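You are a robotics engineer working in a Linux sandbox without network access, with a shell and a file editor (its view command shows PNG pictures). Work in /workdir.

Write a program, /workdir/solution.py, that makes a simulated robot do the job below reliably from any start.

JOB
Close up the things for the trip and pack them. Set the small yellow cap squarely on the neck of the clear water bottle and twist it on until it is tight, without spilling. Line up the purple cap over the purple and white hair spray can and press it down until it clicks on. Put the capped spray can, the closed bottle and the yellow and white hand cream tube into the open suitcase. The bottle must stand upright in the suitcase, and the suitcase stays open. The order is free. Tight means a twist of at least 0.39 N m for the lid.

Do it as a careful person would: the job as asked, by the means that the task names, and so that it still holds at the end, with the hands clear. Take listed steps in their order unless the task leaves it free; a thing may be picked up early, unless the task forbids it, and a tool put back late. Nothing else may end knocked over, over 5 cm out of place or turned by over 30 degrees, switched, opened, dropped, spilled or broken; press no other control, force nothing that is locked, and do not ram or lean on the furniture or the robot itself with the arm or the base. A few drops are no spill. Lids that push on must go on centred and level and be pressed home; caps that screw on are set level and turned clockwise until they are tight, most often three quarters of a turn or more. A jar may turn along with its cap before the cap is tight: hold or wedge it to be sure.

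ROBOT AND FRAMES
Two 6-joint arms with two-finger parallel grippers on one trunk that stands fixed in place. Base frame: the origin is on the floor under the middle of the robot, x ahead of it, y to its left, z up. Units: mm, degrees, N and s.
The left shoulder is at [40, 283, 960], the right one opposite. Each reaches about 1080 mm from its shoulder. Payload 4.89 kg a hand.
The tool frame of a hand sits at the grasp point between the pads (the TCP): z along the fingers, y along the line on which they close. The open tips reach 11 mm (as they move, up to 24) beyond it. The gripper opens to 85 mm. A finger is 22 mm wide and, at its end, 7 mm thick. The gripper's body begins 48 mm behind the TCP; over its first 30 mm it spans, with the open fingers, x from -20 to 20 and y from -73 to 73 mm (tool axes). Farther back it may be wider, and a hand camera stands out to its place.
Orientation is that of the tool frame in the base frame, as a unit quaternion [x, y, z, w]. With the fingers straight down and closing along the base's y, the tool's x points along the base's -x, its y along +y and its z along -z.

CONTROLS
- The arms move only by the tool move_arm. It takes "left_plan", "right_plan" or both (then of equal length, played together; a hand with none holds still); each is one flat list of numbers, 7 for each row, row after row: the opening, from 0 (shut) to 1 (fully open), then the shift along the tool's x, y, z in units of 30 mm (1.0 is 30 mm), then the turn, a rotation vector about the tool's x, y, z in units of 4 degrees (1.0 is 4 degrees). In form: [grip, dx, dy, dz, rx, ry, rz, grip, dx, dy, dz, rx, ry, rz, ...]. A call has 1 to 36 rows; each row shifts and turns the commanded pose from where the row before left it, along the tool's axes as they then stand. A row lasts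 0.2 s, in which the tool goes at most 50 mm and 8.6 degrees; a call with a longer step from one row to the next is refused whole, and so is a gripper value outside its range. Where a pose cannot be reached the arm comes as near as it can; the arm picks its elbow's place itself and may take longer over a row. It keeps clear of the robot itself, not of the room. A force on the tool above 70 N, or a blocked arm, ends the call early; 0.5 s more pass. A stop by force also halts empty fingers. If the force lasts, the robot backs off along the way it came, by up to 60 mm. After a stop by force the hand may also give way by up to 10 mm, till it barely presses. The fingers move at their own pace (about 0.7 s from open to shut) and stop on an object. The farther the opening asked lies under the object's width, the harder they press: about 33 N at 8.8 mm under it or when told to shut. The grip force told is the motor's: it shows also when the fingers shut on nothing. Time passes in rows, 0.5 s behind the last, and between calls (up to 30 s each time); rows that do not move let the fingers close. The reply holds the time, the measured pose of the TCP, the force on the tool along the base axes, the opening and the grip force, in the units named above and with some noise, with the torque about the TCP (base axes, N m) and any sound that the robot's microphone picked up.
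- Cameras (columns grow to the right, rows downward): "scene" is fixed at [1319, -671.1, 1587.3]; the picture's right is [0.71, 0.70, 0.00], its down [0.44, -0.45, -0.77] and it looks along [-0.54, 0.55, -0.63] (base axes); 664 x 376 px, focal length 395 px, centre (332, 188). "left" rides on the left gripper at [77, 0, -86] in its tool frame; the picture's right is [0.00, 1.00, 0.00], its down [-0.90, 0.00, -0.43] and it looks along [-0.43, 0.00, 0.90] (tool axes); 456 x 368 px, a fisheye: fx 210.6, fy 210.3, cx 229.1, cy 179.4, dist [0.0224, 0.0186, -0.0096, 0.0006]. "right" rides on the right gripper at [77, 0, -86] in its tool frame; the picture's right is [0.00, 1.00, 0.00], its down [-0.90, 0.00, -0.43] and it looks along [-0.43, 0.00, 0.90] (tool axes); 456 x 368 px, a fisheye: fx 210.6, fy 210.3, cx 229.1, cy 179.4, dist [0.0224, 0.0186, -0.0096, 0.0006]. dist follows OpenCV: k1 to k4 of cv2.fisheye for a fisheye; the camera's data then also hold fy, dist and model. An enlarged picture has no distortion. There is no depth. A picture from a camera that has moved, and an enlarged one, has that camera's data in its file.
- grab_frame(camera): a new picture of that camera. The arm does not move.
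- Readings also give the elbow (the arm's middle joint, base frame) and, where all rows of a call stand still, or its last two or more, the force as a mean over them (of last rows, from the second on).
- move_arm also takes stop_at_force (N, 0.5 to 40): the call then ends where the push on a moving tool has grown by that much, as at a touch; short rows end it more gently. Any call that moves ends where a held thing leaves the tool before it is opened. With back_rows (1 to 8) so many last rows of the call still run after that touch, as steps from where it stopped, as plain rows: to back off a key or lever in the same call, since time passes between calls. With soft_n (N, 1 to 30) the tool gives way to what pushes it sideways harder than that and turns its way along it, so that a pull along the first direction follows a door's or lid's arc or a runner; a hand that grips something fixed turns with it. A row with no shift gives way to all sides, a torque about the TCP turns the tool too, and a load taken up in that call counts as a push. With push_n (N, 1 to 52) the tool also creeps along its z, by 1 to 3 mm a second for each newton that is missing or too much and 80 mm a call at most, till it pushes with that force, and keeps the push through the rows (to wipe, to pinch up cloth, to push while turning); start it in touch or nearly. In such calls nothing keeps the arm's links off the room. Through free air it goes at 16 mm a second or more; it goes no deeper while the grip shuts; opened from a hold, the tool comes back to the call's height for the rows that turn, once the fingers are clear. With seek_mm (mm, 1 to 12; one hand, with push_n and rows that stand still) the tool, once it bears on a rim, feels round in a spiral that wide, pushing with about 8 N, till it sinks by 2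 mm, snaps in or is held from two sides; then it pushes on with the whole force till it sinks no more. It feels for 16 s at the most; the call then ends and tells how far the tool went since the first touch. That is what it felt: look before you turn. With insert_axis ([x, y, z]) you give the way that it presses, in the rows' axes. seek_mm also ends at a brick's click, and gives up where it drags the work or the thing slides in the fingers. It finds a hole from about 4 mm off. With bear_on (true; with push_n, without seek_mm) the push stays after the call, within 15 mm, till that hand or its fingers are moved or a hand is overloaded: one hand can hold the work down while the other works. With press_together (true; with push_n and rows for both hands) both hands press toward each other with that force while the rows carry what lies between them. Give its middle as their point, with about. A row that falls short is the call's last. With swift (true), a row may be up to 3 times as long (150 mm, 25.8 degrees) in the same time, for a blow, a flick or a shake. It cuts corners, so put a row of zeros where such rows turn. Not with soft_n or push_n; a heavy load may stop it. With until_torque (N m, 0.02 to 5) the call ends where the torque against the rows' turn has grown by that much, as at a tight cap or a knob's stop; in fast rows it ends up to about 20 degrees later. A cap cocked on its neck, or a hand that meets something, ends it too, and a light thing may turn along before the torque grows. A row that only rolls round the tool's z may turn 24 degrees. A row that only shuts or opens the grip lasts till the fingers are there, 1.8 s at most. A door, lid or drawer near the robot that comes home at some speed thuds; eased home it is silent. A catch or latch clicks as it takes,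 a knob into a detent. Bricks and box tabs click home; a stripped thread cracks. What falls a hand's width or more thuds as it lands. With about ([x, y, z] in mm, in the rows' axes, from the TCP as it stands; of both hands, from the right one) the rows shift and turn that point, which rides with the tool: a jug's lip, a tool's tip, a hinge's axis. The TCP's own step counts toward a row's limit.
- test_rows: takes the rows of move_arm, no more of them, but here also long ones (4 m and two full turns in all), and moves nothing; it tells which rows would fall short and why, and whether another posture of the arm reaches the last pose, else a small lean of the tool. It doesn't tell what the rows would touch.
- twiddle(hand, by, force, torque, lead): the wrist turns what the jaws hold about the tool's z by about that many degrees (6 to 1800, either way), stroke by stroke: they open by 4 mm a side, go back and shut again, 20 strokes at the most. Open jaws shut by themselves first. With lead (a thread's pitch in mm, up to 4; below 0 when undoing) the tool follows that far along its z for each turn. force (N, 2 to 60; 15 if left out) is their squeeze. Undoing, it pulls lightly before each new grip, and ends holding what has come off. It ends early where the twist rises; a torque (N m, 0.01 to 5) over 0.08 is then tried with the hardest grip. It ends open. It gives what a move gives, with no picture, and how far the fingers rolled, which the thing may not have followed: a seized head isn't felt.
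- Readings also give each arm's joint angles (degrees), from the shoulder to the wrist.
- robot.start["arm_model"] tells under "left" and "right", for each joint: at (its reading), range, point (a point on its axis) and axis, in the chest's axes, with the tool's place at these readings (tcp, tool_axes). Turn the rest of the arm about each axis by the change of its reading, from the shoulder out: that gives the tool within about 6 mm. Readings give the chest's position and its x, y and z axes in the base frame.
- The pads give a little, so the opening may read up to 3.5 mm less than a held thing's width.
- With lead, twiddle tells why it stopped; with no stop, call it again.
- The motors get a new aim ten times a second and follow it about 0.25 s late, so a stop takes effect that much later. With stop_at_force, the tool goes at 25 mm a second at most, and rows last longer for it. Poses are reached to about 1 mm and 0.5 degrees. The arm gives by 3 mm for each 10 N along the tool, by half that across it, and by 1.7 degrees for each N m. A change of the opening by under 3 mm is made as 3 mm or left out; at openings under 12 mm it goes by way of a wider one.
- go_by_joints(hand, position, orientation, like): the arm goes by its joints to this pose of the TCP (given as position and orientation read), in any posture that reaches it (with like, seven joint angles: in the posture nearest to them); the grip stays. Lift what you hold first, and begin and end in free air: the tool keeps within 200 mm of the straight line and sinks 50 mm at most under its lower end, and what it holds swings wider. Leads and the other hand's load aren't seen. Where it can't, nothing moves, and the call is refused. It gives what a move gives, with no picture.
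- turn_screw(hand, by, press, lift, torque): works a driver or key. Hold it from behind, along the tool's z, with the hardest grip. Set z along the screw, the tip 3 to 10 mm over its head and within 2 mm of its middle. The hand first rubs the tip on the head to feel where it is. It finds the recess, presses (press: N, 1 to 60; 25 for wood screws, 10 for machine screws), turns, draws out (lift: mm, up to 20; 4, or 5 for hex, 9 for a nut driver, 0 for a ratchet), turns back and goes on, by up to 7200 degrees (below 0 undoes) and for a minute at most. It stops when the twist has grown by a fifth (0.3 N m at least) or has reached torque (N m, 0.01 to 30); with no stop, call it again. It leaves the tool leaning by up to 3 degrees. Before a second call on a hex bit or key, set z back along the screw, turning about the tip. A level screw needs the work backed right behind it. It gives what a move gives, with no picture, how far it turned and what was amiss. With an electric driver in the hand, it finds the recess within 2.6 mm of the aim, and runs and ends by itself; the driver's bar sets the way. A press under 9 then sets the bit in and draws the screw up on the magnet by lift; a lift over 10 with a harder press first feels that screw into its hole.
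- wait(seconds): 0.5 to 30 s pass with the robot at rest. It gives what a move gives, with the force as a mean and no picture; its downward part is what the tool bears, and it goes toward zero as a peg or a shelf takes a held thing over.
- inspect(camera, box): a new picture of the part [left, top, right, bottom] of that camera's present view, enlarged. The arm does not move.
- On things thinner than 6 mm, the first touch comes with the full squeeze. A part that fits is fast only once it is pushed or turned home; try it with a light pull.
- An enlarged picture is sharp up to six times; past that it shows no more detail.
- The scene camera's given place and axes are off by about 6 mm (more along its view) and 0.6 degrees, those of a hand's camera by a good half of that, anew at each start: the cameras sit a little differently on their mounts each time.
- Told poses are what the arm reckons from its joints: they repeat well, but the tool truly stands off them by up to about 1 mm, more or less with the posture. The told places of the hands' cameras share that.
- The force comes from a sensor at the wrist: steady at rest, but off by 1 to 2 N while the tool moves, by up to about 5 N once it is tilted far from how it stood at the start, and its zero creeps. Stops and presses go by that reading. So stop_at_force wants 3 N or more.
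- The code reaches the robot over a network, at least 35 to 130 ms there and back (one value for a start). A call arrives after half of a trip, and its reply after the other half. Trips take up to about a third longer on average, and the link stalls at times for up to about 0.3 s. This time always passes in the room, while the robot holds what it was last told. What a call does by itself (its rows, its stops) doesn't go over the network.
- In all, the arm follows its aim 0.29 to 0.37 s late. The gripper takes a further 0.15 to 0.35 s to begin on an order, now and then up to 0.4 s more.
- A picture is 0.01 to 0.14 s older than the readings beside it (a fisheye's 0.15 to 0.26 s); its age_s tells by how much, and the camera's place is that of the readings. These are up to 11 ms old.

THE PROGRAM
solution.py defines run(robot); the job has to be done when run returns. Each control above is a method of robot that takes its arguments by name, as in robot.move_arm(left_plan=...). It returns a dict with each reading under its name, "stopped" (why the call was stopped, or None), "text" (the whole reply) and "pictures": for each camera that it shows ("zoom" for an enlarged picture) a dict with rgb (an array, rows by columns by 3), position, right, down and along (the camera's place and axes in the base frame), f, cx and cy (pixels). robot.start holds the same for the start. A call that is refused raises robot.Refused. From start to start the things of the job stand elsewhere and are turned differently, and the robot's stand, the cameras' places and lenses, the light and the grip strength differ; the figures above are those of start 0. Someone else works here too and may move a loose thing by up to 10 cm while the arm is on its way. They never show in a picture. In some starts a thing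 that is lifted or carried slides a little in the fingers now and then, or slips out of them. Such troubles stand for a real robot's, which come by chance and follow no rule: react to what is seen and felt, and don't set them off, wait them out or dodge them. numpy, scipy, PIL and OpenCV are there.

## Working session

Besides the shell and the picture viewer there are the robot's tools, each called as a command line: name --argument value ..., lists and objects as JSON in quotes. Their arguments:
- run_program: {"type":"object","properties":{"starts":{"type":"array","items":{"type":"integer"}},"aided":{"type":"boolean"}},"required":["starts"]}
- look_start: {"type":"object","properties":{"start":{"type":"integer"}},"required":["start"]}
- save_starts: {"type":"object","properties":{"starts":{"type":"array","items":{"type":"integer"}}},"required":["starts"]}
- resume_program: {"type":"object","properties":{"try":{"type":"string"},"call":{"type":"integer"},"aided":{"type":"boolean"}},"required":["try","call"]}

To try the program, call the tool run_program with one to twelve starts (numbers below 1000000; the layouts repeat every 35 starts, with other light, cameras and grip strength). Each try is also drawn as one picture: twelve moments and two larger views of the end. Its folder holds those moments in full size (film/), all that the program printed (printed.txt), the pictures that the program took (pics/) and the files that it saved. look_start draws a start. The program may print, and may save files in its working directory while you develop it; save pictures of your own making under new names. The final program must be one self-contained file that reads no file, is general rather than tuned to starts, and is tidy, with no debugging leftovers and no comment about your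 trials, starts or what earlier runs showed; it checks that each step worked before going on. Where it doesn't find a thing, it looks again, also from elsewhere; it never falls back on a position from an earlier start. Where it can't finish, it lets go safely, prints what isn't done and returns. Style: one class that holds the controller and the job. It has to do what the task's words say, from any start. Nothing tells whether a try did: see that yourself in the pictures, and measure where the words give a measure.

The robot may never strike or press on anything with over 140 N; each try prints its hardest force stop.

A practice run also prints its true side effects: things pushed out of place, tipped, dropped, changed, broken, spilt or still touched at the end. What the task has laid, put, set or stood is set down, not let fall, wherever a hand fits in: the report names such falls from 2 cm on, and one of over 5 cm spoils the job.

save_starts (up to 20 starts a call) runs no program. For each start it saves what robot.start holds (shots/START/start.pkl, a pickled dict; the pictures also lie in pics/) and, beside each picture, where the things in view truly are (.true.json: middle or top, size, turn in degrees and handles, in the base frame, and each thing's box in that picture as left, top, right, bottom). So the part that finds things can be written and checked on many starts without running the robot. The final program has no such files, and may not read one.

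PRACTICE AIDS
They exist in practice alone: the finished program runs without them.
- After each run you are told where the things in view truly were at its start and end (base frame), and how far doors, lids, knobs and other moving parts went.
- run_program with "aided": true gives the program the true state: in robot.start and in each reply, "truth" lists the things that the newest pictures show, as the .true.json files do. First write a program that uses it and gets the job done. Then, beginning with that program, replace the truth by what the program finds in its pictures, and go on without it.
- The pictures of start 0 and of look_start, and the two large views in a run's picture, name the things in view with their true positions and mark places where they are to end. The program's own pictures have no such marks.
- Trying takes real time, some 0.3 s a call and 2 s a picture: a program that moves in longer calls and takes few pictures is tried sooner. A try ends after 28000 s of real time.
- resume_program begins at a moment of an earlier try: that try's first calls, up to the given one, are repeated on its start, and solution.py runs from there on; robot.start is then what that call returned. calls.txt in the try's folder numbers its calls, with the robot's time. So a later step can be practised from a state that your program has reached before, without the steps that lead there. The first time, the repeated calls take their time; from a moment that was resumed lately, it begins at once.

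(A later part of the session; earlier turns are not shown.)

run_program --starts '[0,1,2,3,5,6]' --aided true

```text
start 0: the program ran to its end; ended at 306 s after 197 calls; force stops 0; side effects: water bottle was dropped, not set down; water bottle was let fall 6 cm into its place; picture: runs/012_start0/film.png
truly, at the start (base frame, mm): water bottle middle [717.0, -141.0, 886.0], turned 151.0 degrees; hair spray can middle [696.0, 76.0, 857.0], turned -143.0 degrees; weekend case top [1100.0, -250.0, 786.0], turned 0.0 degrees; hand cream tube middle [755.0, 448.0, 850.0], turned -97.0 degrees; hair spray button middle [696.0, 76.0, 931.0], slid to -0.0 (shut 0.0, open 3.0); lid middle [740.0, -280.0, 786.0], turned 0.0 degrees
truly, at the end (base frame, mm): water bottle middle [713.0, -130.0, 886.0], turned 173.0 degrees; hair spray can middle [1020.0, -248.0, 863.0], turned -167.0 degrees; weekend case top [1100.0, -250.0, 786.0], turned 0.0 degrees; hand cream tube middle [1021.0, -134.0, 856.0], turned 22.0 degrees; lid middle [713.0, -130.0, 990.0], turned -54.0 degrees
truly, parts that move: hair spray button slides from 0 (shut) to 3 (open) mm: -0 at the start, -0 to -0 on the way, -0 at the end; left hasp turns from 0 (shut) to 100 (open) degrees: 100 at the start, 100 to 100 on the way, 100 at the end; right hasp turns from 0 (shut) to 100 (open) degrees: 100 at the start, 100 to 100 on the way, 100 at the end; right table drawer slides from 0 (shut) to 340 (open) mm: -0 at the start, -0 to -0 on the way, -0 at the end; case lid turns from 0 (shut) to 102 (open) degrees: 102 at the start, 102 to 102 on the way, 102 at the end; iron heat dial turns from 0 (shut) to 270 (open) degrees: 0 at the start, 0 to 0 on the way,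 0 at the end; middle table drawer slides from 0 (shut) to 340 (open) mm: 0 at the start, 0 to 0 on the way, 0 at the end
.0 tilt 0
    #143 255.2 l n=22  p=[738.5, 420.4, 932.0] F=[0.2, -3.2, -3.0] Tz=0.4 w=16.4 g=33.1 q7=22.7 
      TRUTH tube [745.0, 424.0, 879.0] yaw 36.0 tilt 0
    #145 259.3 l n=23 {'stop_at_force': 4.0} p=[739.2, 420.8, 903.0] F=[-0.5, -3.0, -2.2] Tz=0.34 w=16.4 g=32.9 q7=22.6 ['touch']
      TRUTH tube [745.0, 424.0, 850.0] yaw 36.0 tilt 0
    #146 260.7 l n=1  p=[739.2, 420.8, 903.1] F=[-0.6, -3.2, -2.4] Tz=0.36 w=56.0 g=0.0 q7=22.6 
    #147 262.6 l n=6  p=[689.4, 384.9, 953.9] F=[0.4, -3.5, -2.5] Tz=0.44 w=56.0 g=0.1 q7=26.3 
    #149 266.4 l n=15  p=[490.6, 399.1, 1201.5] F=[0.4, -1.3, -0.5] Tz=0.12 w=56.0 g=0.0 q7=-47.1 
next: pack the tube
    #153 268.3 r n=1  p=[489.2, -398.9, 1200.2] F=[1.6, -0.5, 0.3] Tz=0.05 w=56.0 g=0.1 q7=-46.6 
    #154 274.0 r n=25  p=[697.0, 363.6, 939.8] F=[1.7, 2.4, -0.1] Tz=-0.02 w=56.0 g=0.1 q7=-3.9 
    #156 276.3 r n=8  p=[739.7, 417.6, 900.9] F=[2.2, 2.1, -0.7] Tz=0.05 w=56.0 g=0.1 q7=-3.8 
    #157 278.0 r n=1  p=[739.7, 417.5, 900.7] F=[2.2, 1.8, -0.6] Tz=0.07 w=16.0 g=33.3 q7=-3.8 
    #158 280.1 r n=7  p=[740.4, 417.2, 931.1] F=[1.9, 1.9, -1.5] Tz=0.01 w=16.0 g=32.7 q7=-4.2 
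      TRUTH tube [747.0, 424.0, 881.0] yaw 48.0 tilt 1
    #160 288.4 r n=36  p=[979.9, -147.6, 1072.2] F=[2.8, 0.2, -1.2] Tz=0.13 w=16.0 g=32.9 q7=-10.4 
      TRUTH tube [988.0, -144.0, 1022.0] yaw 22.0 tilt 0
    #161 290.4 r n=7  p=[1011.8, -137.8, 938.0] F=[3.4, 0.5, -0.8] Tz=0.13 w=16.0 g=32.2 q7=-10.1 
      TRUTH tube [1020.0, -134.0, 887.0] yaw 22.0 tilt 0
    #163 294.9 r n=23 {'stop_at_force': 4.0} p=[1012.5, -137.8, 906.9] F=[3.5, 0.3, 1.2] Tz=0.15 w=16.0 g=33.1 q7=-10.1 ['touch']
      TRUTH tube [1021.0, -134.0, 856.0] yaw 22.0 tilt 0
    #164 296.9 r n=1  p=[1012.4, -137.9, 906.9] F=[3.3, 0.5, 0.8] Tz=0.13 w=56.3 g=0.1 q7=-10.1 
    #165 298.8 r n=6  p=[949.4, -166.1, 946.9] F=[2.9, 1.0, -0.6] Tz=0.02 w=56.3 g=0.0 q7=-11.1 
    #167 303.1 r n=18  p=[489.7, -398.5, 1201.3] F=[1.6, 0.8, -0.7] Tz=-0.03 w=56.3 g=0.0 q7=-46.5 
could not plan the next step: found no way to go on
could not plan the next step: found no way to go on
could not plan the next step: found no way to go on
could not plan the next step: found no way to go on
could not plan the next step: found no way to go on
could not plan the next step: found no way to go on
could not plan the next step: found no way to go on
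could not plan the next step: found no way to go on
could not plan the next step: found no way to go on
not done: screw the lid on the bottle
END

start 1: the program ran to its end; ended at 386 s after 233 calls; force stops 1, the hardest at 80 N; side effects: water bottle was dropped, not set down; water bottle was let fall 10 cm into its place; picture: runs/012_start1/film.png
truly, at the start (base frame, mm): water bottle middle [671.0, -195.0, 886.0], turned 88.0 degrees; hair spray can middle [692.0, 244.0, 857.0], turned 71.0 degrees; weekend case top [1050.0, -250.0, 786.0], turned 0.0 degrees; hand cream tube middle [757.0, 340.0, 850.0], turned -140.0 degrees; hair spray button middle [692.0, 244.0, 931.0], slid to -0.0 (shut 0.0, open 3.0); lid middle [690.0, -280.0, 786.0], turned 0.0 degrees; lid middle [710.0, -20.0, 801.0], turned 0.0 degrees
truly, at the end (base frame, mm): water bottle middle [665.0, -167.0, 886.0], turned 111.0 degrees; hair spray can middle [995.0, -250.0, 863.0], turned 108.0 degrees; hand cream tube middle [967.0, -97.0, 856.0], turned -31.0 degrees; lid middle [665.0, -167.0, 990.0], turned -91.0 degrees
truly, parts that move: hair spray button slides from 0 (shut) to 3 (open) mm: -0 at the start, -0 to -0 on the way, -0 at the end; middle table drawer slides from 0 (shut) to 340 (open) mm: 0 at the start, 0 to 0 on the way, 0 at the end; left hasp turns from 0 (shut) to 100 (open) degrees: 100 at the start, 100 to 100 on the way, 100 at the end; iron heat dial turns from 0 (shut) to 270 (open) degrees: 0 at the start, 0 to 0 on the way, 0 at the end; right hasp turns from 0 (shut) to 100 (open) degrees: 100 at the start, 100 to 100 on the way, 100 at the end; case lid turns from 0 (shut) to 102 (open) degrees: 102 at the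 start, 102 to 102 on the way, 102 at the end; right table drawer slides from 0 (shut) to 340 (open) mm: -0 at the start, -0 to -0 on the way, -0 at the end; water mister trigger turns from 0 (shut) to 20 (open) degrees: -0 at the start, -0 to -0 on the way, -0 at the end
4.0 tilt 1
    #198 364.1 r n=27  p=[687.7, -226.2, 1122.2] F=[-0.4, 0.3, 1.1] Tz=-0.01 w=0.0 g=27.3 q7=63.4 ['stops so far: 1, the hardest at 80 N', 'stopped in row 11 (right hand): the force on the tool passed its limit at 80 N (the readings are from after the stop); the commanded pose is now the m']
      TRUTH bottle [676.0, -208.0, 988.0] yaw 112.0 tilt 9
      TRUTH lid [680.0, -223.0, 1091.0] yaw -91.0 tilt 9
    #199 365.5 r n=36 {'stop_at_force': 4.0} p=[687.3, -225.2, 1121.5] F=[-0.4, 0.8, 0.2] Tz=0.0 w=0.0 g=27.6 q7=62.3 ['stops so far: 1, the hardest at 80 N', 'touch']
trouble in clearing the right hand: the right arm stopped: stopped in row 11 (right hand): the force on the tool passed its limit at 80 N (the readings are from after the stop); the commanded pose is now the measured one
    #200 367.2 r n=1  p=[686.6, -224.9, 1121.0] F=[-0.2, 0.4, 1.0] Tz=0.0 w=61.9 g=0.1 q7=62.4 ['stops so far: 1, the hardest at 80 N']
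    #201 369.1 r n=6  p=[688.0, -226.0, 1201.2] F=[-0.1, 0.3, 0.3] Tz=-0.01 w=61.9 g=0.0 q7=62.3 ['stops so far: 1, the hardest at 80 N']
    #202 372.6 r n=13  p=[490.6, -400.0, 1198.8] F=[0.6, -0.4, 0.5] Tz=0.04 w=61.9 g=0.0 q7=-47.2 ['stops so far: 1, the hardest at 80 N']
    #203 374.4 l n=1  p=[671.3, -191.8, 899.1] F=[2.6, -0.4, 1.5] Tz=-0.5 w=84.7 g=0.1 q7=-26.0 ['heard: thud', 'stops so far: 1, the hardest at 80 N']
      TRUTH bottle [667.0, -176.0, 888.0] yaw 111.0 tilt 5
      TRUTH lid [669.0, -185.0, 991.0] yaw -91.0 tilt 5
    #204 376.3 l n=6  p=[662.4, -115.0, 922.0] F=[2.8, -1.5, 0.0] Tz=-0.49 w=84.7 g=0.1 q7=-33.1 ['stops so far: 1, the hardest at 80 N']
      TRUTH bottle [665.0, -167.0, 886.0] yaw 111.0 tilt 0
      TRUTH lid [665.0, -167.0, 990.0] yaw -91.0 tilt 0
    #205 380.9 l n=19  p=[494.5, 399.8, 1201.3] F=[1.1, -0.7, -0.5] Tz=-0.04 w=84.7 g=0.1 q7=-46.7 ['stops so far: 1, the hardest at 80 N']
    #206 382.2 l n=3 {'stop_at_force': 15} p=[490.2, 400.4, 1200.5] F=[1.4, -1.1, -0.8] Tz=-0.01 w=84.7 g=0.0 q7=-46.8 ['stops so far: 1, the hardest at 80 N']
could not plan the next step: found no way to go on
could not plan the next step: found no way to go on
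could not plan the next step: found no way to go on
could not plan the next step: found no way to go on
could not plan the next step: found no way to go on
could not plan the next step: found no way to go on
could not plan the next step: found no way to go on
could not plan the next step: found no way to go on
not done: screw the lid on the bottle
END

start 2: the program ran to its end; ended at 401 s after 237 calls; force stops 0; side effects: none; picture: runs/012_start2/film.png
truly, at the start (base frame, mm): water bottle middle [772.0, -223.0, 886.0], turned -51.0 degrees; hair spray can middle [637.0, -26.0, 857.0], turned -60.0 degrees; weekend case top [1050.0, -200.0, 786.0], turned 0.0 degrees; hand cream tube middle [665.0, 378.0, 850.0], turned -69.0 degrees; hair spray button middle [637.0, -26.0, 931.0], slid to -0.0 (shut 0.0, open 3.0)
truly, at the end (base frame, mm): water bottle middle [770.0, -207.0, 886.0], turned -40.0 degrees; hair spray can middle [968.0, -277.0, 863.0], turned -71.0 degrees; weekend case top [1050.0, -200.0, 786.0], turned 0.0 degrees; hand cream tube middle [1077.0, -238.0, 856.0], turned -149.0 degrees; lid middle [770.0, -207.0, 990.0], turned -161.0 degrees
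truly, parts that move: hair spray button slides from 0 (shut) to 3 (open) mm: -0 at the start, -0 to -0 on the way, -0 at the end; left hasp turns from 0 (shut) to 100 (open) degrees: 100 at the start, 100 to 100 on the way, 100 at the end; middle table drawer slides from 0 (shut) to 340 (open) mm: 0 at the start, 0 to 0 on the way, 0 at the end; right hasp turns from 0 (shut) to 100 (open) degrees: 100 at the start, 100 to 100 on the way, 100 at the end; case lid turns from 0 (shut) to 102 (open) degrees: 102 at the start, 102 to 102 on the way, 102 at the end; right table drawer slides from 0 (shut) to 340 (open) mm: -0 at the start, -0 to -0 on the way, -0 at the end; iron heat dial turns from 0 (shut) to 270 (open) degrees: 0 at the start, 0 to 0 on the way, 0 at the end; water mister trigger turns from 0 (shut) to 20 (open) degrees: -0 at the start, -0 to -0 on the way, -0 at the end
    TRUTH lid [772.0, -224.0, 1004.0] yaw -174.0 tilt 0
    #198 343.4 r n=3 {'stop_at_force': 15} p=[773.0, -224.9, 1032.0] F=[0.5, 0.5, -35.6] Tz=0.08 w=31.3 g=34.0 q7=107.5 
      TRUTH bottle [772.0, -223.0, 910.0] yaw -52.0 tilt 1
      TRUTH lid [773.0, -224.0, 1014.0] yaw -174.0 tilt 1
    #199 346.7 r n=36  p=[662.3, -255.3, 1100.8] F=[0.7, 1.0, 0.1] Tz=0.01 w=0.0 g=27.5 q7=104.6 ['stopped in row 7 (right hand): the held thing left the tool']
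      TRUTH bottle [773.0, -221.0, 924.0] yaw -42.0 tilt 4
      TRUTH lid [774.0, -229.0, 1027.0] yaw -164.0 tilt 4
    #200 354.5 r n=36 {'stop_at_force': 4.0} p=[663.0, -256.0, 1029.0] F=[0.4, 0.0, 0.7] Tz=-0.01 w=0.0 g=27.2 q7=104.5 
    #201 362.4 r n=36 {'stop_at_force': 4.0} p=[663.1, -256.8, 957.0] F=[0.1, 0.4, 0.2] Tz=0.01 w=0.0 g=27.6 q7=104.4 
    #202 370.2 r n=36 {'stop_at_force': 4.0} p=[663.7, -257.2, 885.1] F=[0.5, 0.6, 0.1] Tz=0.01 w=0.0 g=27.5 q7=104.4 
    #203 378.1 r n=36 {'stop_at_force': 4.0} p=[663.3, -257.5, 813.1] F=[0.4, 0.2, 0.2] Tz=0.01 w=0.0 g=26.9 q7=104.4 
    #204 379.9 r n=17 {'stop_at_force': 4.0} p=[663.6, -257.6, 804.6] F=[-0.3, 0.7, 0.9] Tz=0.02 w=0.0 g=26.8 q7=104.3 ['touch']
trouble in clearing the right hand: the right arm stopped: stopped in row 7 (right hand): the held thing left the tool; the commanded pose is now the measured one
    #205 381.5 r n=1  p=[663.8, -257.8, 804.5] F=[0.6, 0.6, 0.3] Tz=0.0 w=62.1 g=0.0 q7=104.3 
    #206 383.4 r n=6  p=[663.5, -256.8, 884.8] F=[0.7, 0.1, -0.6] Tz=-0.02 w=62.1 g=0.1 q7=104.4 
    #207 389.2 r n=26  p=[490.7, -398.9, 1201.0] F=[1.5, 0.9, 0.4] Tz=0.0 w=62.1 g=0.2 q7=-46.5 
    #208 391.2 l n=1  p=[772.4, -219.2, 871.6] F=[-0.7, 0.8, 0.4] Tz=0.06 w=84.9 g=0.1 q7=-31.5 
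      TRUTH bottle [771.0, -208.0, 887.0] yaw -40.0 tilt 0
      TRUTH lid [771.0, -208.0, 990.0] yaw -161.0 tilt 0
    #209 393.0 l n=6  p=[764.4, -143.4, 896.1] F=[0.0, -1.3, -1.7] Tz=0.01 w=84.9 g=0.0 q7=-37.9 
    #210 398.1 l n=22  p=[488.7, 399.5, 1197.9] F=[0.3, -0.9, -0.7] Tz=0.04 w=84.9 g=0.1 q7=-46.7 
could not plan the next step: found no way to go on
could not plan the next step: found no way to go on
could not plan the next step: found no way to go on
could not plan the next step: found no way to go on
could not plan the next step: found no way to go on
could not plan the next step: found no way to go on
could not plan the next step: found no way to go on
could not plan the next step: found no way to go on
not done: screw the lid on the bottle
END

start 3: the program ran to its end; ended at 86 s after 51 calls; force stops 0; side effects: water bottle tipped; picture: runs/012_start3/film.png
truly, at the start (base frame, mm): water bottle middle [701.0, -104.0, 886.0], turned -124.0 degrees; hair spray can middle [908.0, 111.0, 857.0], turned 51.0 degrees; weekend case top [1100.0, -250.0, 786.0], turned 0.0 degrees; hand cream tube middle [744.0, 479.0, 850.0], turned -165.0 degrees
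truly, at the end (base frame, mm): water bottle middle [706.0, -160.0, 811.0], turned -170.0 degrees; hair spray can middle [908.0, 111.0, 857.0], turned 51.0 degrees; hand cream tube middle [744.0, 479.0, 850.0], turned -165.0 degrees
truly, parts that move: right hasp turns from 0 (shut) to 100 (open) degrees: 100 at the start, 100 to 100 on the way, 100 at the end; left hasp turns from 0 (shut) to 100 (open) degrees: 100 at the start, 100 to 100 on the way, 100 at the end; right table drawer slides from 0 (shut) to 340 (open) mm: -0 at the start, -0 to -0 on the way, -0 at the end; hair spray button slides from 0 (shut) to 3 (open) mm: -0 at the start, -0 to -0 on the way, -0 at the end
31.5 g=31.8 q7=100.5 
    #35 59.1 r n=3  p=[701.0, -104.7, 1007.5] F=[-0.4, -0.2, 1.8] Tz=0.57 w=31.5 g=31.3 q7=102.9 
    #36 60.5 r n=3  p=[701.4, -104.8, 1007.6] F=[-1.6, -0.8, 1.2] Tz=0.61 w=31.5 g=31.5 q7=105.4 
    #37 61.8 r n=3  p=[701.2, -104.8, 1007.7] F=[-1.1, 0.3, 1.0] Tz=0.65 w=31.5 g=31.8 q7=108.0 
could not screw the lid on the bottle: the lid does not get tight
    #38 63.9 r n=7  p=[701.5, -104.8, 1021.5] F=[-1.4, 1.2, -32.5] Tz=-0.02 w=31.5 g=31.5 q7=109.0 
      TRUTH bottle [702.0, -104.0, 900.0] yaw -127.0 tilt 0
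      TRUTH lid [702.0, -104.0, 1004.0] yaw -78.0 tilt 0
    #39 65.2 r n=3 {'stop_at_force': 15} p=[701.0, -104.8, 1032.4] F=[0.1, 0.2, -34.6] Tz=-0.38 w=31.5 g=31.7 q7=108.9 
      TRUTH bottle [702.0, -103.0, 911.0] yaw -128.0 tilt 1
      TRUTH lid [701.0, -104.0, 1015.0] yaw -78.0 tilt 1
    #40 69.5 r n=23  p=[755.8, -220.1, 998.0] F=[-3.5, 4.7, -2.2] Tz=-0.32 w=33.6 g=31.5 q7=41.3 ['stopped in row 18 (right hand): the held thing left the tool']
      TRUTH bottle [727.0, -152.0, 914.0] yaw -115.0 tilt 50
      TRUTH lid [761.0, -223.0, 981.0] yaw -46.0 tilt 50
    #41 71.3 r n=36 {'stop_at_force': 4.0} p=[756.8, -221.3, 993.6] F=[1.7, 0.6, -0.4] Tz=-0.35 w=33.6 g=32.3 q7=41.1 ['touch']
      TRUTH bottle [728.0, -152.0, 910.0] yaw -115.0 tilt 50
      TRUTH lid [762.0, -225.0, 976.0] yaw -46.0 tilt 50
trouble in clearing the right hand: the right arm stopped: stopped in row 18 (right hand): the held thing left the tool; the commanded pose is now the measured one
    #42 73.4 r n=1  p=[755.4, -222.0, 992.7] F=[0.2, 0.4, 0.1] Tz=0.03 w=62.3 g=0.1 q7=40.8 ['heard: thud']
      TRUTH bottle [709.0, -169.0, 819.0] yaw 150.0 tilt 102
      TRUTH lid [722.0, -269.0, 797.0] yaw 25.0 tilt 102
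    #43 75.4 r n=6  p=[755.4, -220.3, 1073.6] F=[0.7, 0.3, -0.1] Tz=0.0 w=62.3 g=0.0 q7=41.6 
    #44 78.3 r n=11  p=[489.7, -399.2, 1200.5] F=[0.2, 1.0, 0.2] Tz=-0.1 w=62.3 g=0.1 q7=-46.1 
    #45 79.8 l n=1  p=[699.4, -91.8, 857.8] F=[-0.9, 0.2, -0.3] Tz=0.14 w=84.7 g=0.0 q7=-40.0 
      TRUTH bottle [706.0, -160.0, 811.0] yaw -170.0 tilt 90
      TRUTH lid [727.0, -261.0, 810.0] yaw 12.0 tilt 90
    #46 81.7 l n=6  p=[688.8, -17.9, 883.6] F=[-0.7, -0.1, 0.1] Tz=0.12 w=84.7 g=0.1 q7=-51.2 
    #47 86.0 l n=18  p=[490.1, 400.4, 1199.1] F=[0.6, 0.9, 0.3] Tz=-0.06 w=84.7 g=0.1 q7=-46.8 
TILTED {'name': 'water bottle', 'centre': [706.0, -160.0, 811.0], 'size': [64.0, 64.0, 213.0], 'yaw': -170.0, 'tilt': 90, 'foot_top_z': [771.0, 851.0]}
END

start 5: the program ran to its end; ended at 279 s after 178 calls; force stops 0; side effects: none; picture: runs/012_start5/film.png
truly, at the start (base frame, mm): water bottle middle [732.0, -49.0, 886.0], turned 107.0 degrees; hair spray can middle [712.0, 114.0, 857.0], turned -82.0 degrees; weekend case top [1100.0, -200.0, 786.0], turned 0.0 degrees; hand cream tube middle [681.0, 323.0, 850.0], turned -156.0 degrees; hair spray button middle [712.0, 114.0, 931.0], slid to -0.0 (shut 0.0, open 3.0); lid middle [740.0, -230.0, 786.0], turned 0.0 degrees
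truly, at the end (base frame, mm): water bottle middle [814.0, -188.0, 886.0], turned 120.0 degrees; hair spray can middle [1017.0, -278.0, 863.0], turned -118.0 degrees; weekend case top [1100.0, -200.0, 786.0], turned 0.0 degrees; hand cream tube middle [1022.0, -161.0, 856.0], turned -180.0 degrees; lid middle [814.0, -188.0, 990.0], turned -105.0 degrees
truly, parts that move: hair spray button slides from 0 (shut) to 3 (open) mm: -0 at the start, -0 to -0 on the way, -0 at the end; left hasp turns from 0 (shut) to 100 (open) degrees: 100 at the start, 100 to 100 on the way, 100 at the end; middle table drawer slides from 0 (shut) to 340 (open) mm: 0 at the start, 0 to 0 on the way, 0 at the end; right hasp turns from 0 (shut) to 100 (open) degrees: 100 at the start, 100 to 100 on the way, 100 at the end; right table drawer slides from 0 (shut) to 340 (open) mm: -0 at the start, -0 to -0 on the way, -0 at the end; case lid turns from 0 (shut) to 102 (open) degrees: 102 at the start, 102 to 102 on the way, 102 at the end; iron heat dial turns from 0 (shut) to 270 (open) degrees: 0 at the start, 0 to 0 on the way, 0 at the end; water mister trigger turns from 0 (shut) to 20 (open) degrees: -0 at the start, -0 to -0 on the way, -0 at the end
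244.1 r n=3  p=[814.3, -189.6, 1007.6] F=[-1.8, 0.2, 0.9] Tz=0.45 w=31.6 g=27.7 q7=99.5 
    #134 245.5 r n=3  p=[813.8, -189.6, 1007.6] F=[-0.7, -0.3, 1.1] Tz=0.51 w=31.6 g=27.5 q7=102.1 
    #135 246.9 r n=3  p=[814.3, -189.5, 1007.6] F=[-2.1, -0.3, 0.7] Tz=0.54 w=31.6 g=28.2 q7=104.5 
    #136 248.3 r n=3  p=[814.5, -189.5, 1007.6] F=[-1.1, -0.1, -0.1] Tz=0.6 w=31.3 g=27.6 q7=107.1 
could not screw the lid on the bottle: the lid does not get tight
    #137 250.6 r n=7  p=[814.3, -189.5, 1021.4] F=[-3.6, 1.7, -30.8] Tz=0.46 w=31.3 g=28.2 q7=107.3 
      TRUTH bottle [815.0, -190.0, 900.0] yaw 118.0 tilt 0
      TRUTH lid [814.0, -189.0, 1004.0] yaw -107.0 tilt 0
    #138 252.0 r n=3 {'stop_at_force': 15} p=[814.6, -189.6, 1032.2] F=[-3.1, 0.0, -34.4] Tz=0.32 w=31.3 g=27.8 q7=107.9 
      TRUTH bottle [815.0, -189.0, 910.0] yaw 118.0 tilt 0
      TRUTH lid [815.0, -190.0, 1014.0] yaw -107.0 tilt 0
    #139 256.2 r n=36 {'stop_at_force': 4.0} p=[815.1, -190.2, 1014.2] F=[-0.9, -1.1, -0.4] Tz=0.14 w=31.6 g=27.9 q7=108.1 ['touch']
      TRUTH bottle [815.0, -189.0, 893.0] yaw 119.0 tilt 1
      TRUTH lid [816.0, -190.0, 997.0] yaw -106.0 tilt 1
trouble in clearing the right hand: no free way for the right arm
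    #140 257.8 r n=1  p=[814.9, -189.5, 1015.0] F=[-0.6, 0.5, 0.5] Tz=-0.01 w=62.3 g=0.0 q7=107.0 
    #141 259.8 r n=6  p=[815.5, -189.6, 1093.9] F=[-0.7, -0.1, -0.1] Tz=-0.01 w=62.3 g=0.0 q7=108.0 
    #142 264.4 r n=19  p=[489.7, -399.0, 1200.8] F=[-1.1, 0.2, 0.4] Tz=-0.08 w=62.3 g=0.0 q7=-46.4 
    #143 266.3 l n=1  p=[813.0, -184.7, 870.5] F=[-0.9, -1.0, 4.3] Tz=0.15 w=85.3 g=0.1 q7=-21.7 
      TRUTH bottle [815.0, -189.0, 887.0] yaw 120.0 tilt 0
      TRUTH lid [815.0, -189.0, 990.0] yaw -105.0 tilt 0
    #144 268.4 l n=6  p=[789.6, -110.9, 896.2] F=[-1.0, -1.3, 4.6] Tz=0.17 w=85.3 g=0.0 q7=-25.7 
    #145 273.4 l n=21  p=[489.7, 399.7, 1200.7] F=[-0.4, -0.9, 1.2] Tz=0.05 w=85.3 g=0.1 q7=-47.0 
could not plan the next step: found no way to go on
could not plan the next step: found no way to go on
could not plan the next step: found no way to go on
could not plan the next step: found no way to go on
could not plan the next step: found no way to go on
could not plan the next step: found no way to go on
could not plan the next step: found no way to go on
could not plan the next step: found no way to go on
could not plan the next step: found no way to go on
could not plan the next step: found no way to go on
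not done: screw the lid on the bottle
END

start 6: the program ran to its end; ended at 327 s after 175 calls; force stops 0; side effects: water bottle tipped; water bottle was dropped, not set down; picture: runs/012_start6/film.png
truly, at the start (base frame, mm): water bottle middle [777.0, -208.0, 886.0], turned -79.0 degrees; hair spray can middle [686.0, 102.0, 857.0], turned -114.0 degrees; weekend case top [1050.0, -250.0, 786.0], turned 0.0 degrees; hand cream tube middle [630.0, 421.0, 850.0], turned -170.0 degrees; hair spray button middle [686.0, 102.0, 931.0], slid to -0.0 (shut 0.0, open 3.0); lid middle [690.0, -280.0, 786.0], turned 0.0 degrees
truly, at the end (base frame, mm): water bottle middle [810.0, -285.0, 812.0], turned -159.0 degrees; hair spray can middle [996.0, -251.0, 863.0], turned -78.0 degrees; hand cream tube middle [1079.0, -209.0, 856.0], turned -159.0 degrees
truly, parts that move: hair spray button slides from 0 (shut) to 3 (open) mm: -0 at the start, -0 to -0 on the way, -0 at the end; middle table drawer slides from 0 (shut) to 340 (open) mm: 0 at the start, 0 to 0 on the way, 0 at the end; left hasp turns from 0 (shut) to 100 (open) degrees: 100 at the start, 100 to 100 on the way, 100 at the end; case lid turns from 0 (shut) to 102 (open) degrees: 102 at the start, 102 to 102 on the way, 102 at the end; right hasp turns from 0 (shut) to 100 (open) degrees: 100 at the start, 100 to 100 on the way, 100 at the end; iron heat dial turns from 0 (shut) to 270 (open) degrees: 0 at the start, 0 to 0 on the way, 0 at the end; right table drawer slides from 0 (shut) to 340 (open) mm: -0 at the start, -0 to -0 on the way, -0 at the end; water mister trigger turns from 0 (shut) to 20 (open) degrees: -0 at the start, -0 to -0 on the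 way, -0 at the end
.0, -206.0, 1005.0] yaw -17.0 tilt 1
    #160 278.4 r n=3 {'stop_at_force': 15} p=[766.4, -206.3, 1032.5] F=[0.1, 0.6, -35.1] Tz=-0.37 w=31.3 g=43.0 q7=107.8 
      TRUTH bottle [766.0, -205.0, 910.0] yaw -82.0 tilt 1
      TRUTH lid [766.0, -206.0, 1014.0] yaw -17.0 tilt 1
    #161 281.4 r n=22  p=[695.0, -279.2, 1109.3] F=[-0.7, -0.2, -0.6] Tz=0.0 w=0.0 g=34.8 q7=83.4 ['stopped in row 8 (right hand): the held thing left the tool']
      TRUTH bottle [785.0, -265.0, 919.0] yaw -100.0 tilt 61
      TRUTH lid [812.0, -352.0, 968.0] yaw -4.0 tilt 61
    #162 289.3 r n=36 {'stop_at_force': 4.0} p=[695.4, -279.8, 1037.0] F=[-0.3, 0.4, -0.2] Tz=-0.01 w=0.0 g=34.2 q7=83.3 
    #163 297.2 r n=36 {'stop_at_force': 4.0} p=[695.8, -279.7, 964.9] F=[0.0, 0.2, 0.4] Tz=0.0 w=0.0 g=35.3 q7=83.3 
    #164 305.1 r n=36 {'stop_at_force': 4.0} p=[695.5, -279.8, 893.2] F=[-0.2, -0.1, 0.5] Tz=-0.01 w=0.0 g=34.7 q7=83.3 
    #165 309.7 r n=36 {'stop_at_force': 4.0} p=[695.8, -280.8, 857.5] F=[-0.5, -0.5, 0.4] Tz=0.0 w=0.0 g=34.5 q7=83.2 ['touch']
      TRUTH bottle [786.0, -267.0, 915.0] yaw -102.0 tilt 64
      TRUTH lid [815.0, -355.0, 960.0] yaw -2.0 tilt 64
trouble in clearing the right hand: the right arm stopped: stopped in row 8 (right hand): the held thing left the tool; the commanded pose is now the measured one
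    #166 311.3 r n=1  p=[694.2, -280.3, 856.4] F=[-7.5, -1.5, -3.5] Tz=0.07 w=61.6 g=0.0 q7=83.2 
      TRUTH bottle [791.0, -265.0, 916.0] yaw -102.0 tilt 64
      TRUTH lid [821.0, -352.0, 962.0] yaw -2.0 tilt 64
    #167 313.2 r n=6  p=[697.7, -280.6, 939.1] F=[-0.2, -0.2, 0.0] Tz=-0.01 w=62.3 g=0.0 q7=83.1 
      TRUTH bottle [787.0, -266.0, 915.0] yaw -103.0 tilt 63
      TRUTH lid [816.0, -354.0, 961.0] yaw -2.0 tilt 63
    #168 318.3 r n=22  p=[489.9, -398.7, 1200.1] F=[-0.5, -0.5, -0.5] Tz=-0.01 w=62.3 g=0.0 q7=-46.3 
    #169 320.0 l n=1  p=[766.1, -202.1, 869.9] F=[-1.7, -0.8, 1.3] Tz=0.15 w=85.1 g=0.0 q7=-21.4 ['heard: thud']
      TRUTH bottle [813.0, -284.0, 812.0] yaw -159.0 tilt 90
      TRUTH lid [850.0, -381.0, 812.0] yaw -158.0 tilt 90
    #170 321.9 l n=6  p=[741.9, -128.9, 897.4] F=[-1.7, -1.3, 1.4] Tz=0.19 w=85.1 g=0.0 q7=-25.0 
      TRUTH bottle [810.0, -285.0, 812.0] yaw -159.0 tilt 90
    #171 326.8 l n=21  p=[490.8, 399.5, 1200.2] F=[-0.2, 0.5, 0.7] Tz=-0.06 w=85.1 g=0.0 q7=-46.8 
TILTED {'name': 'water bottle', 'centre': [810.0, -285.0, 812.0], 'size': [64.0, 64.0, 213.0], 'yaw': -159.0, 'tilt': 90, 'foot_top_z': [770.0, 853.0]}
END
```

```bash
cd /workdir; for d in 011_start5 011_start6 012_start0 012_start1 012_start2 012_start3 012_start5 012_start6; do echo "== $d"; grep -A9 -m1 "lid rests" runs/$d/printed.txt | grep -v TRUTH | cut -c1-200; done
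```

```text
== 011_start5
lid rests at 213.0
could not screw the lid on the bottle: the lid does not sit on the neck
    #109 196.3 r n=7  p=[711.4, -119.5, 1042.6] F=[0.1, -0.4, -0.5] Tz=-0.01 w=31.3 g=27.6 q7=-160.3 
    #110 204.9 r n=36  p=[739.3, -233.9, 847.7] F=[-1.2, -0.6, 0.4] Tz=0.0 w=31.3 g=27.7 q7=18.0 
    #111 206.3 r n=3  p=[739.5, -231.1, 828.9] F=[-0.2, -0.4, 1.3] Tz=0.01 w=31.3 g=28.0 q7=28.8 
    #112 210.0 r n=25 {'stop_at_force': 4.0} p=[739.3, -231.2, 804.6] F=[-0.5, -0.1, 2.2] Tz=0.03 w=31.3 g=27.7 q7=28.8 ['touch']
== 011_start6
lid rests at 212.79999999999995
could not screw the lid on the bottle: the lid does not sit on the neck
    #108 197.4 r n=7  p=[695.0, -136.9, 1042.3] F=[-0.2, -0.5, -0.1] Tz=0.0 w=31.5 g=43.1 q7=-160.3 
    #109 205.1 r n=33  p=[690.1, -280.2, 829.7] F=[-0.5, -0.2, 0.0] Tz=0.0 w=31.5 g=42.9 q7=12.8 
    #110 208.7 r n=25 {'stop_at_force': 4.0} p=[689.8, -280.5, 804.2] F=[-0.2, 0.1, 0.6] Tz=0.01 w=31.5 g=42.6 q7=12.7 ['touch']
    #111 210.0 r n=1  p=[689.8, -280.4, 804.2] F=[-0.2, -0.1, 0.2] Tz=0.01 w=62.3 g=0.0 q7=12.7 
    #112 211.8 r n=6  p=[689.2, -280.2, 884.4] F=[-0.5, 0.1, -0.9] Tz=0.0 w=62.3 g=0.0 q7=12.7 
== 012_start0
lid rests at 213.10000000000002
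could not screw the lid on the bottle: the lid does not sit on the neck
    #79 131.1 r n=7  p=[715.9, -140.5, 1042.6] F=[0.4, 0.0, -0.4] Tz=-0.03 w=31.7 g=32.8 q7=-159.8 
    #80 138.6 r n=34  p=[739.9, -280.5, 829.7] F=[-0.8, 0.2, 0.7] Tz=0.0 w=31.7 g=33.1 q7=12.1 
    #81 142.3 r n=25 {'stop_at_force': 4.0} p=[740.0, -280.5, 804.6] F=[0.0, 0.5, 1.4] Tz=0.01 w=31.7 g=31.9 q7=12.1 ['touch']
    #82 143.7 r n=1  p=[739.9, -280.5, 804.6] F=[0.4, 0.2, 0.5] Tz=0.01 w=62.5 g=0.1 q7=12.1 
    #83 145.6 r n=6  p=[740.0, -280.8, 884.9] F=[0.4, 0.7, 0.9] Tz=-0.03 w=62.5 g=0.0 q7=12.1 
== 012_start1
lid rests at 213.30000000000007
could not screw the lid on the bottle: the lid does not sit on the neck
    #114 198.9 r n=7  p=[669.4, -194.3, 1043.4] F=[-0.5, 0.0, -0.1] Tz=0.0 w=31.2 g=33.8 q7=-160.0 
    #115 207.1 r n=36  p=[697.1, -306.9, 850.4] F=[0.2, -0.2, 0.3] Tz=0.0 w=31.2 g=34.1 q7=11.8 
    #116 208.4 r n=3  p=[694.0, -309.5, 828.4] F=[0.3, 0.5, 0.9] Tz=-0.01 w=31.2 g=33.5 q7=22.0 
    #117 211.9 r n=25 {'stop_at_force': 4.0} p=[694.3, -309.6, 805.1] F=[0.0, -0.2, 1.9] Tz=-0.01 w=31.2 g=34.0 q7=21.9 ['touch']
== 012_start2
lid rests at 213.29999999999995
could not screw the lid on the bottle: the lid does not sit on the neck
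    #116 192.4 r n=7  p=[771.1, -222.7, 1043.2] F=[0.5, 0.6, -0.9] Tz=-0.02 w=31.3 g=34.2 q7=-159.9 
    #117 198.4 r n=25  p=[661.3, -226.0, 829.8] F=[0.6, 0.6, 0.7] Tz=0.01 w=31.3 g=33.9 q7=-42.7 
    #118 201.3 r n=25 {'stop_at_force': 4.0} p=[661.5, -226.1, 812.5] F=[0.4, 0.1, 1.0] Tz=0.01 w=31.3 g=34.1 q7=-42.9 ['touch']
    #119 202.7 r n=1  p=[661.5, -226.3, 813.0] F=[0.2, -0.7, 0.9] Tz=-0.06 w=62.3 g=0.0 q7=-42.8 
== 012_start3
lid rests at 206.39999999999998
    #31 53.8 r n=36 {'push_n': 10, 'until_torque': 0.25} p=[701.4, -104.6, 1007.7] F=[0.8, 1.4, 0.9] Tz=-0.42 w=31.5 g=31.4 q7=94.2 ['stopped in row 34 (right hand): the torque grew by the amount aske
    #32 55.2 r n=3  p=[701.4, -104.7, 1007.7] F=[0.3, 0.7, 0.8] Tz=0.17 w=31.5 g=31.9 q7=95.4 
    #33 56.5 r n=3  p=[701.2, -104.7, 1007.6] F=[0.6, 0.6, 1.5] Tz=0.47 w=31.5 g=31.4 q7=97.7 
    #34 57.8 r n=3  p=[701.3, -104.7, 1007.5] F=[-1.2, -0.3, 0.7] Tz=0.54 w=31.5 g=31.8 q7=100.5 
    #35 59.1 r n=3  p=[701.0, -104.7, 1007.5] F=[-0.4, -0.2, 1.8] Tz=0.57 w=31.5 g=31.3 q7=102.9 
    #36 60.5 r n=3  p=[701.4, -104.8, 1007.6] F=[-1.6, -0.8, 1.2] Tz=0.61 w=31.5 g=31.5 q7=105.4 
    #37 61.8 r n=3  p=[701.2, -104.8, 1007.7] F=[-1.1, 0.3, 1.0] Tz=0.65 w=31.5 g=31.8 q7=108.0 
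could not screw the lid on the bottle: the lid does not get tight
== 012_start5
lid rests at 206.60000000000002
    #130 239.9 r n=36 {'push_n': 10, 'until_torque': 0.25} p=[814.3, -189.6, 1007.7] F=[-0.5, 0.0, 1.8] Tz=-0.4 w=31.6 g=28.3 q7=93.1 ['stopped in row 34 (right hand): the torque grew by the amount as
    #131 241.3 r n=3  p=[814.0, -189.7, 1007.7] F=[-1.0, 0.5, 1.3] Tz=0.12 w=31.6 g=27.9 q7=94.3 
    #132 242.7 r n=3  p=[814.1, -189.6, 1007.6] F=[-1.5, -0.5, 1.3] Tz=0.45 w=31.6 g=27.9 q7=97.1 
    #133 244.1 r n=3  p=[814.3, -189.6, 1007.6] F=[-1.8, 0.2, 0.9] Tz=0.45 w=31.6 g=27.7 q7=99.5 
    #134 245.5 r n=3  p=[813.8, -189.6, 1007.6] F=[-0.7, -0.3, 1.1] Tz=0.51 w=31.6 g=27.5 q7=102.1 
    #135 246.9 r n=3  p=[814.3, -189.5, 1007.6] F=[-2.1, -0.3, 0.7] Tz=0.54 w=31.6 g=28.2 q7=104.5 
    #136 248.3 r n=3  p=[814.5, -189.5, 1007.6] F=[-1.1, -0.1, -0.1] Tz=0.6 w=31.3 g=27.6 q7=107.1 
could not screw the lid on the bottle: the lid does not get tight
== 012_start6
lid rests at 212.89999999999998
could not screw the lid on the bottle: the lid does not sit on the neck
    #114 188.2 r n=7  p=[765.4, -205.8, 1042.5] F=[-1.0, 0.0, -0.9] Tz=0.0 w=31.3 g=42.3 q7=-159.7 
    #115 196.4 r n=36  p=[696.1, -292.9, 897.1] F=[-0.1, 0.1, -0.8] Tz=0.01 w=31.3 g=42.0 q7=45.6 
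    #116 198.4 r n=7  p=[690.9, -279.4, 828.8] F=[-0.5, 0.7, -0.3] Tz=0.0 w=31.3 g=42.0 q7=84.4 
    #117 201.9 r n=25 {'stop_at_force': 4.0} p=[691.3, -279.4, 805.0] F=[-0.4, -0.7, 0.8] Tz=0.01 w=31.3 g=42.1 q7=84.4 ['touch']
```

```bash
cd /workdir; grep -h "Tz\|torque" runs/005_start0/printed.txt runs/006_start0/printed.txt runs/007_start0/printed.txt | grep -i "push_n\|until" | cut -c1-260 | head -20; sed -n 1,50p runs/012_start1/printed.txt | cut -c1-200
```

```text
    #1 2.1 l n=7  p=[489.7, 400.2, 1199.6] F=[1.3, -1.0, -0.2] Tz=-0.02 w=85.1 g=0.1 q7=-46.7 
    #2 4.2 r n=7  p=[489.7, -400.4, 1200.1] F=[1.0, -0.8, 0.1] Tz=0.06 w=85.1 g=0.1 q7=-47.2 
next: pack the tube
    #6 6.5 l n=1  p=[489.9, 399.9, 1199.6] F=[1.5, -1.1, -0.2] Tz=-0.03 w=56.4 g=0.0 q7=-46.5 
    #7 12.2 l n=25  p=[799.0, 394.9, 954.6] F=[1.2, 0.1, 2.1] Tz=-0.12 w=56.4 g=0.1 q7=-154.5 
    #9 14.7 l n=8  p=[760.6, 346.1, 902.3] F=[1.5, 0.3, 1.9] Tz=-0.15 w=56.4 g=0.1 q7=-152.3 
    #10 16.3 l n=1  p=[760.8, 346.3, 902.4] F=[1.3, 0.1, 2.2] Tz=-0.13 w=16.3 g=33.8 q7=-152.3 
    #11 18.4 l n=7  p=[761.7, 346.9, 932.6] F=[1.1, -0.2, 1.1] Tz=-0.15 w=16.3 g=33.9 q7=-152.3 
      TRUTH tube [758.0, 341.0, 880.0] yaw -133.0 tilt 0
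    #13 26.1 l n=32  p=[961.1, -93.8, 940.2] F=[1.8, -1.6, -1.2] Tz=0.0 w=16.3 g=33.6 q7=-1.4 
      TRUTH tube [966.0, -97.0, 887.0] yaw -32.0 tilt 0
    #15 30.6 l n=23 {'stop_at_force': 4.0} p=[961.8, -94.3, 909.1] F=[2.0, -1.6, 0.0] Tz=0.0 w=16.3 g=33.3 q7=-1.4 ['touch']
      TRUTH tube [967.0, -97.0, 856.0] yaw -31.0 tilt 0
    #16 32.7 l n=1  p=[961.7, -94.4, 909.1] F=[1.9, -1.5, -0.4] Tz=-0.01 w=56.4 g=0.1 q7=-1.4 
    #17 34.7 l n=6  p=[906.2, -68.4, 960.4] F=[2.2, -2.2, -1.0] Tz=0.05 w=56.4 g=0.1 q7=-1.6 
    #19 39.6 l n=20  p=[491.3, 400.1, 1202.0] F=[1.2, -1.2, -0.2] Tz=0.0 w=56.4 g=0.0 q7=-47.0 
next: press the cap on the can
    #23 41.3 l n=1  p=[491.5, 400.1, 1202.0] F=[1.4, -1.1, 0.0] Tz=-0.01 w=78.5 g=0.1 q7=-46.9 
    #24 47.8 l n=29  p=[710.8, -19.4, 902.6] F=[0.0, -0.4, 1.0] Tz=0.0 w=78.5 g=0.0 q7=-167.9 
    #26 51.1 l n=12  p=[709.6, -20.4, 903.0] F=[0.1, -0.4, 0.4] Tz=0.0 w=78.5 g=0.1 q7=12.4 
    #28 52.3 l n=2  p=[709.8, -19.0, 868.7] F=[0.2, -0.6, 0.7] Tz=0.0 w=78.5 g=0.0 q7=12.1 
    #30 54.1 l n=4  p=[709.7, -20.7, 822.3] F=[0.2, -0.3, 0.9] Tz=0.0 w=78.5 g=0.0 q7=12.3 
    #31 56.3 l n=1  p=[709.7, -20.7, 822.7] F=[0.0, -0.2, 1.1] Tz=0.0 w=44.5 g=32.9 q7=12.3 
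    #32 58.5 l n=7  p=[710.4, -20.1, 867.8] F=[0.2, -0.2, -0.3] Tz=-0.01 w=44.5 g=33.1 q7=12.7 
      TRUTH cap [710.0, -20.0, 847.0] yaw 0.0 tilt 0
    #34 63.7 l n=22  p=[693.0, 244.6, 1031.1] F=[0.5, -0.4, 0.2] Tz=0.01 w=44.5 g=33.4 q7=-100.4 
      TRUTH cap [692.0, 243.0, 1010.0] yaw -92.0 tilt 1
    #37 67.5 l n=14  p=[692.2, 243.6, 1030.5] F=[-0.4, -0.2, 0.7] Tz=0.0 w=44.5 g=33.3 q7=80.3 
    #39 69.7 l n=7  p=[691.9, 244.3, 985.8] F=[-0.2, -0.4, 0.4] Tz=0.03 w=44.5 g=33.2 q7=79.8 
      TRUTH cap [691.0, 245.0, 964.0] yaw 88.0 tilt 1
    #41 73.6 l n=16 {'stop_at_force': 5} p=[692.0, 243.9, 946.1] F=[0.1, -0.1, 1.4] Tz=0.01 w=47.1 g=33.6 q7=79.8 ['touch']
      TRUTH cap [691.0, 245.0, 926.0] yaw 88.0 tilt 1
cap rests at 123.39999999999998
    #42 74.9 l n=1  p=[691.9, 243.9, 946.1] F=[0.2, -0.3, 0.4] Tz=0.01 w=78.1 g=0.0 q7=79.8 
    #43 76.8 l n=6  p=[692.1, 243.9, 1026.0] F=[-0.2, -0.4, 0.1] Tz=-0.01 w=78.5 g=0.2 q7=79.8 
    #44 78.6 l n=1  p=[692.1, 243.8, 1025.9] F=[0.0, -0.2, 0.3] Tz=-0.01 w=14.4 g=0.1 q7=79.8 
    #45 80.1 l n=4  p=[692.2, 243.9, 978.8] F=[-0.1, 0.0, 0.7] Tz=0.0 w=14.4 g=0.1 q7=79.7 
    #46 82.1 l n=8 {'stop_at_force': 4.0} p=[692.2, 243.7, 971.4] F=[0.0, -0.1, 1.4] Tz=0.01 w=14.4 g=0.1 q7=79.7 ['touch']
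    #47 84.0 l n=6 {'push_n': 20} p=[692.3, 243.7, 969.7] F=[-1.2, 1.9, 20.1] Tz=-0.01 w=14.8 g=0.5 q7=79.8 ['heard: snap']
    #48 85.8 l n=5  p=[691.7, 243.6, 1021.3] F=[0.1, -0.2, 0.0] Tz=0.0 w=14.4 g=0.1 q7=79.7 
    #49 87.1 l n=3 {'stop_at_force': 15} p=[692.6, 243.7, 1029.9] F=[0.0, 0.0, 0.3] Tz=0.0 w=14.4 g=0.0 q7=79.8 
    #50 91.5 l n=18  p=[489.4, 398.7, 1200.4] F=[1.2, -1.5, -0.4] Tz=0.01 w=14.4 g=0.1 q7=-46.4 
next: pack the can
    #54 93.8 r n=1  p=[490.0, -400.0, 1200.2] F=[0.8, -1.3, 0.2] Tz=0.09 w=78.5 g=0.1 q7=-46.9 
    #55 98.7 r n=21  p=[632.3, 201.5, 939.2] F=[1.0, -2.5, -0.3] Tz=0.3 w=78.1 g=0.0 q7=1.7 
    #57 101.2 r n=8  p=[685.9, 239.9, 894.4] F=[0.1, -2.7, -0.1] Tz=0.27 w=78.1 g=0.0 q7=1.5 
    #58 103.3 r n=1  p=[685.6, 240.1, 893.9] F=[0.7, -2.4, 0.1] Tz=0.26 w=48.1 g=33.4 q7=1.5 
    #59 105.5 r n=7  p=[686.1, 240.0, 923.7] F=[1.2, -1.8, -1.7] Tz=0.22 w=48.1 g=34.2 q7=1.5 
      TRUTH can [692.0, 245.0, 887.0] yaw 71.0 tilt 1
      TRUTH cap [692.0, 245.0, 954.0] yaw 87.0 tilt 1
```

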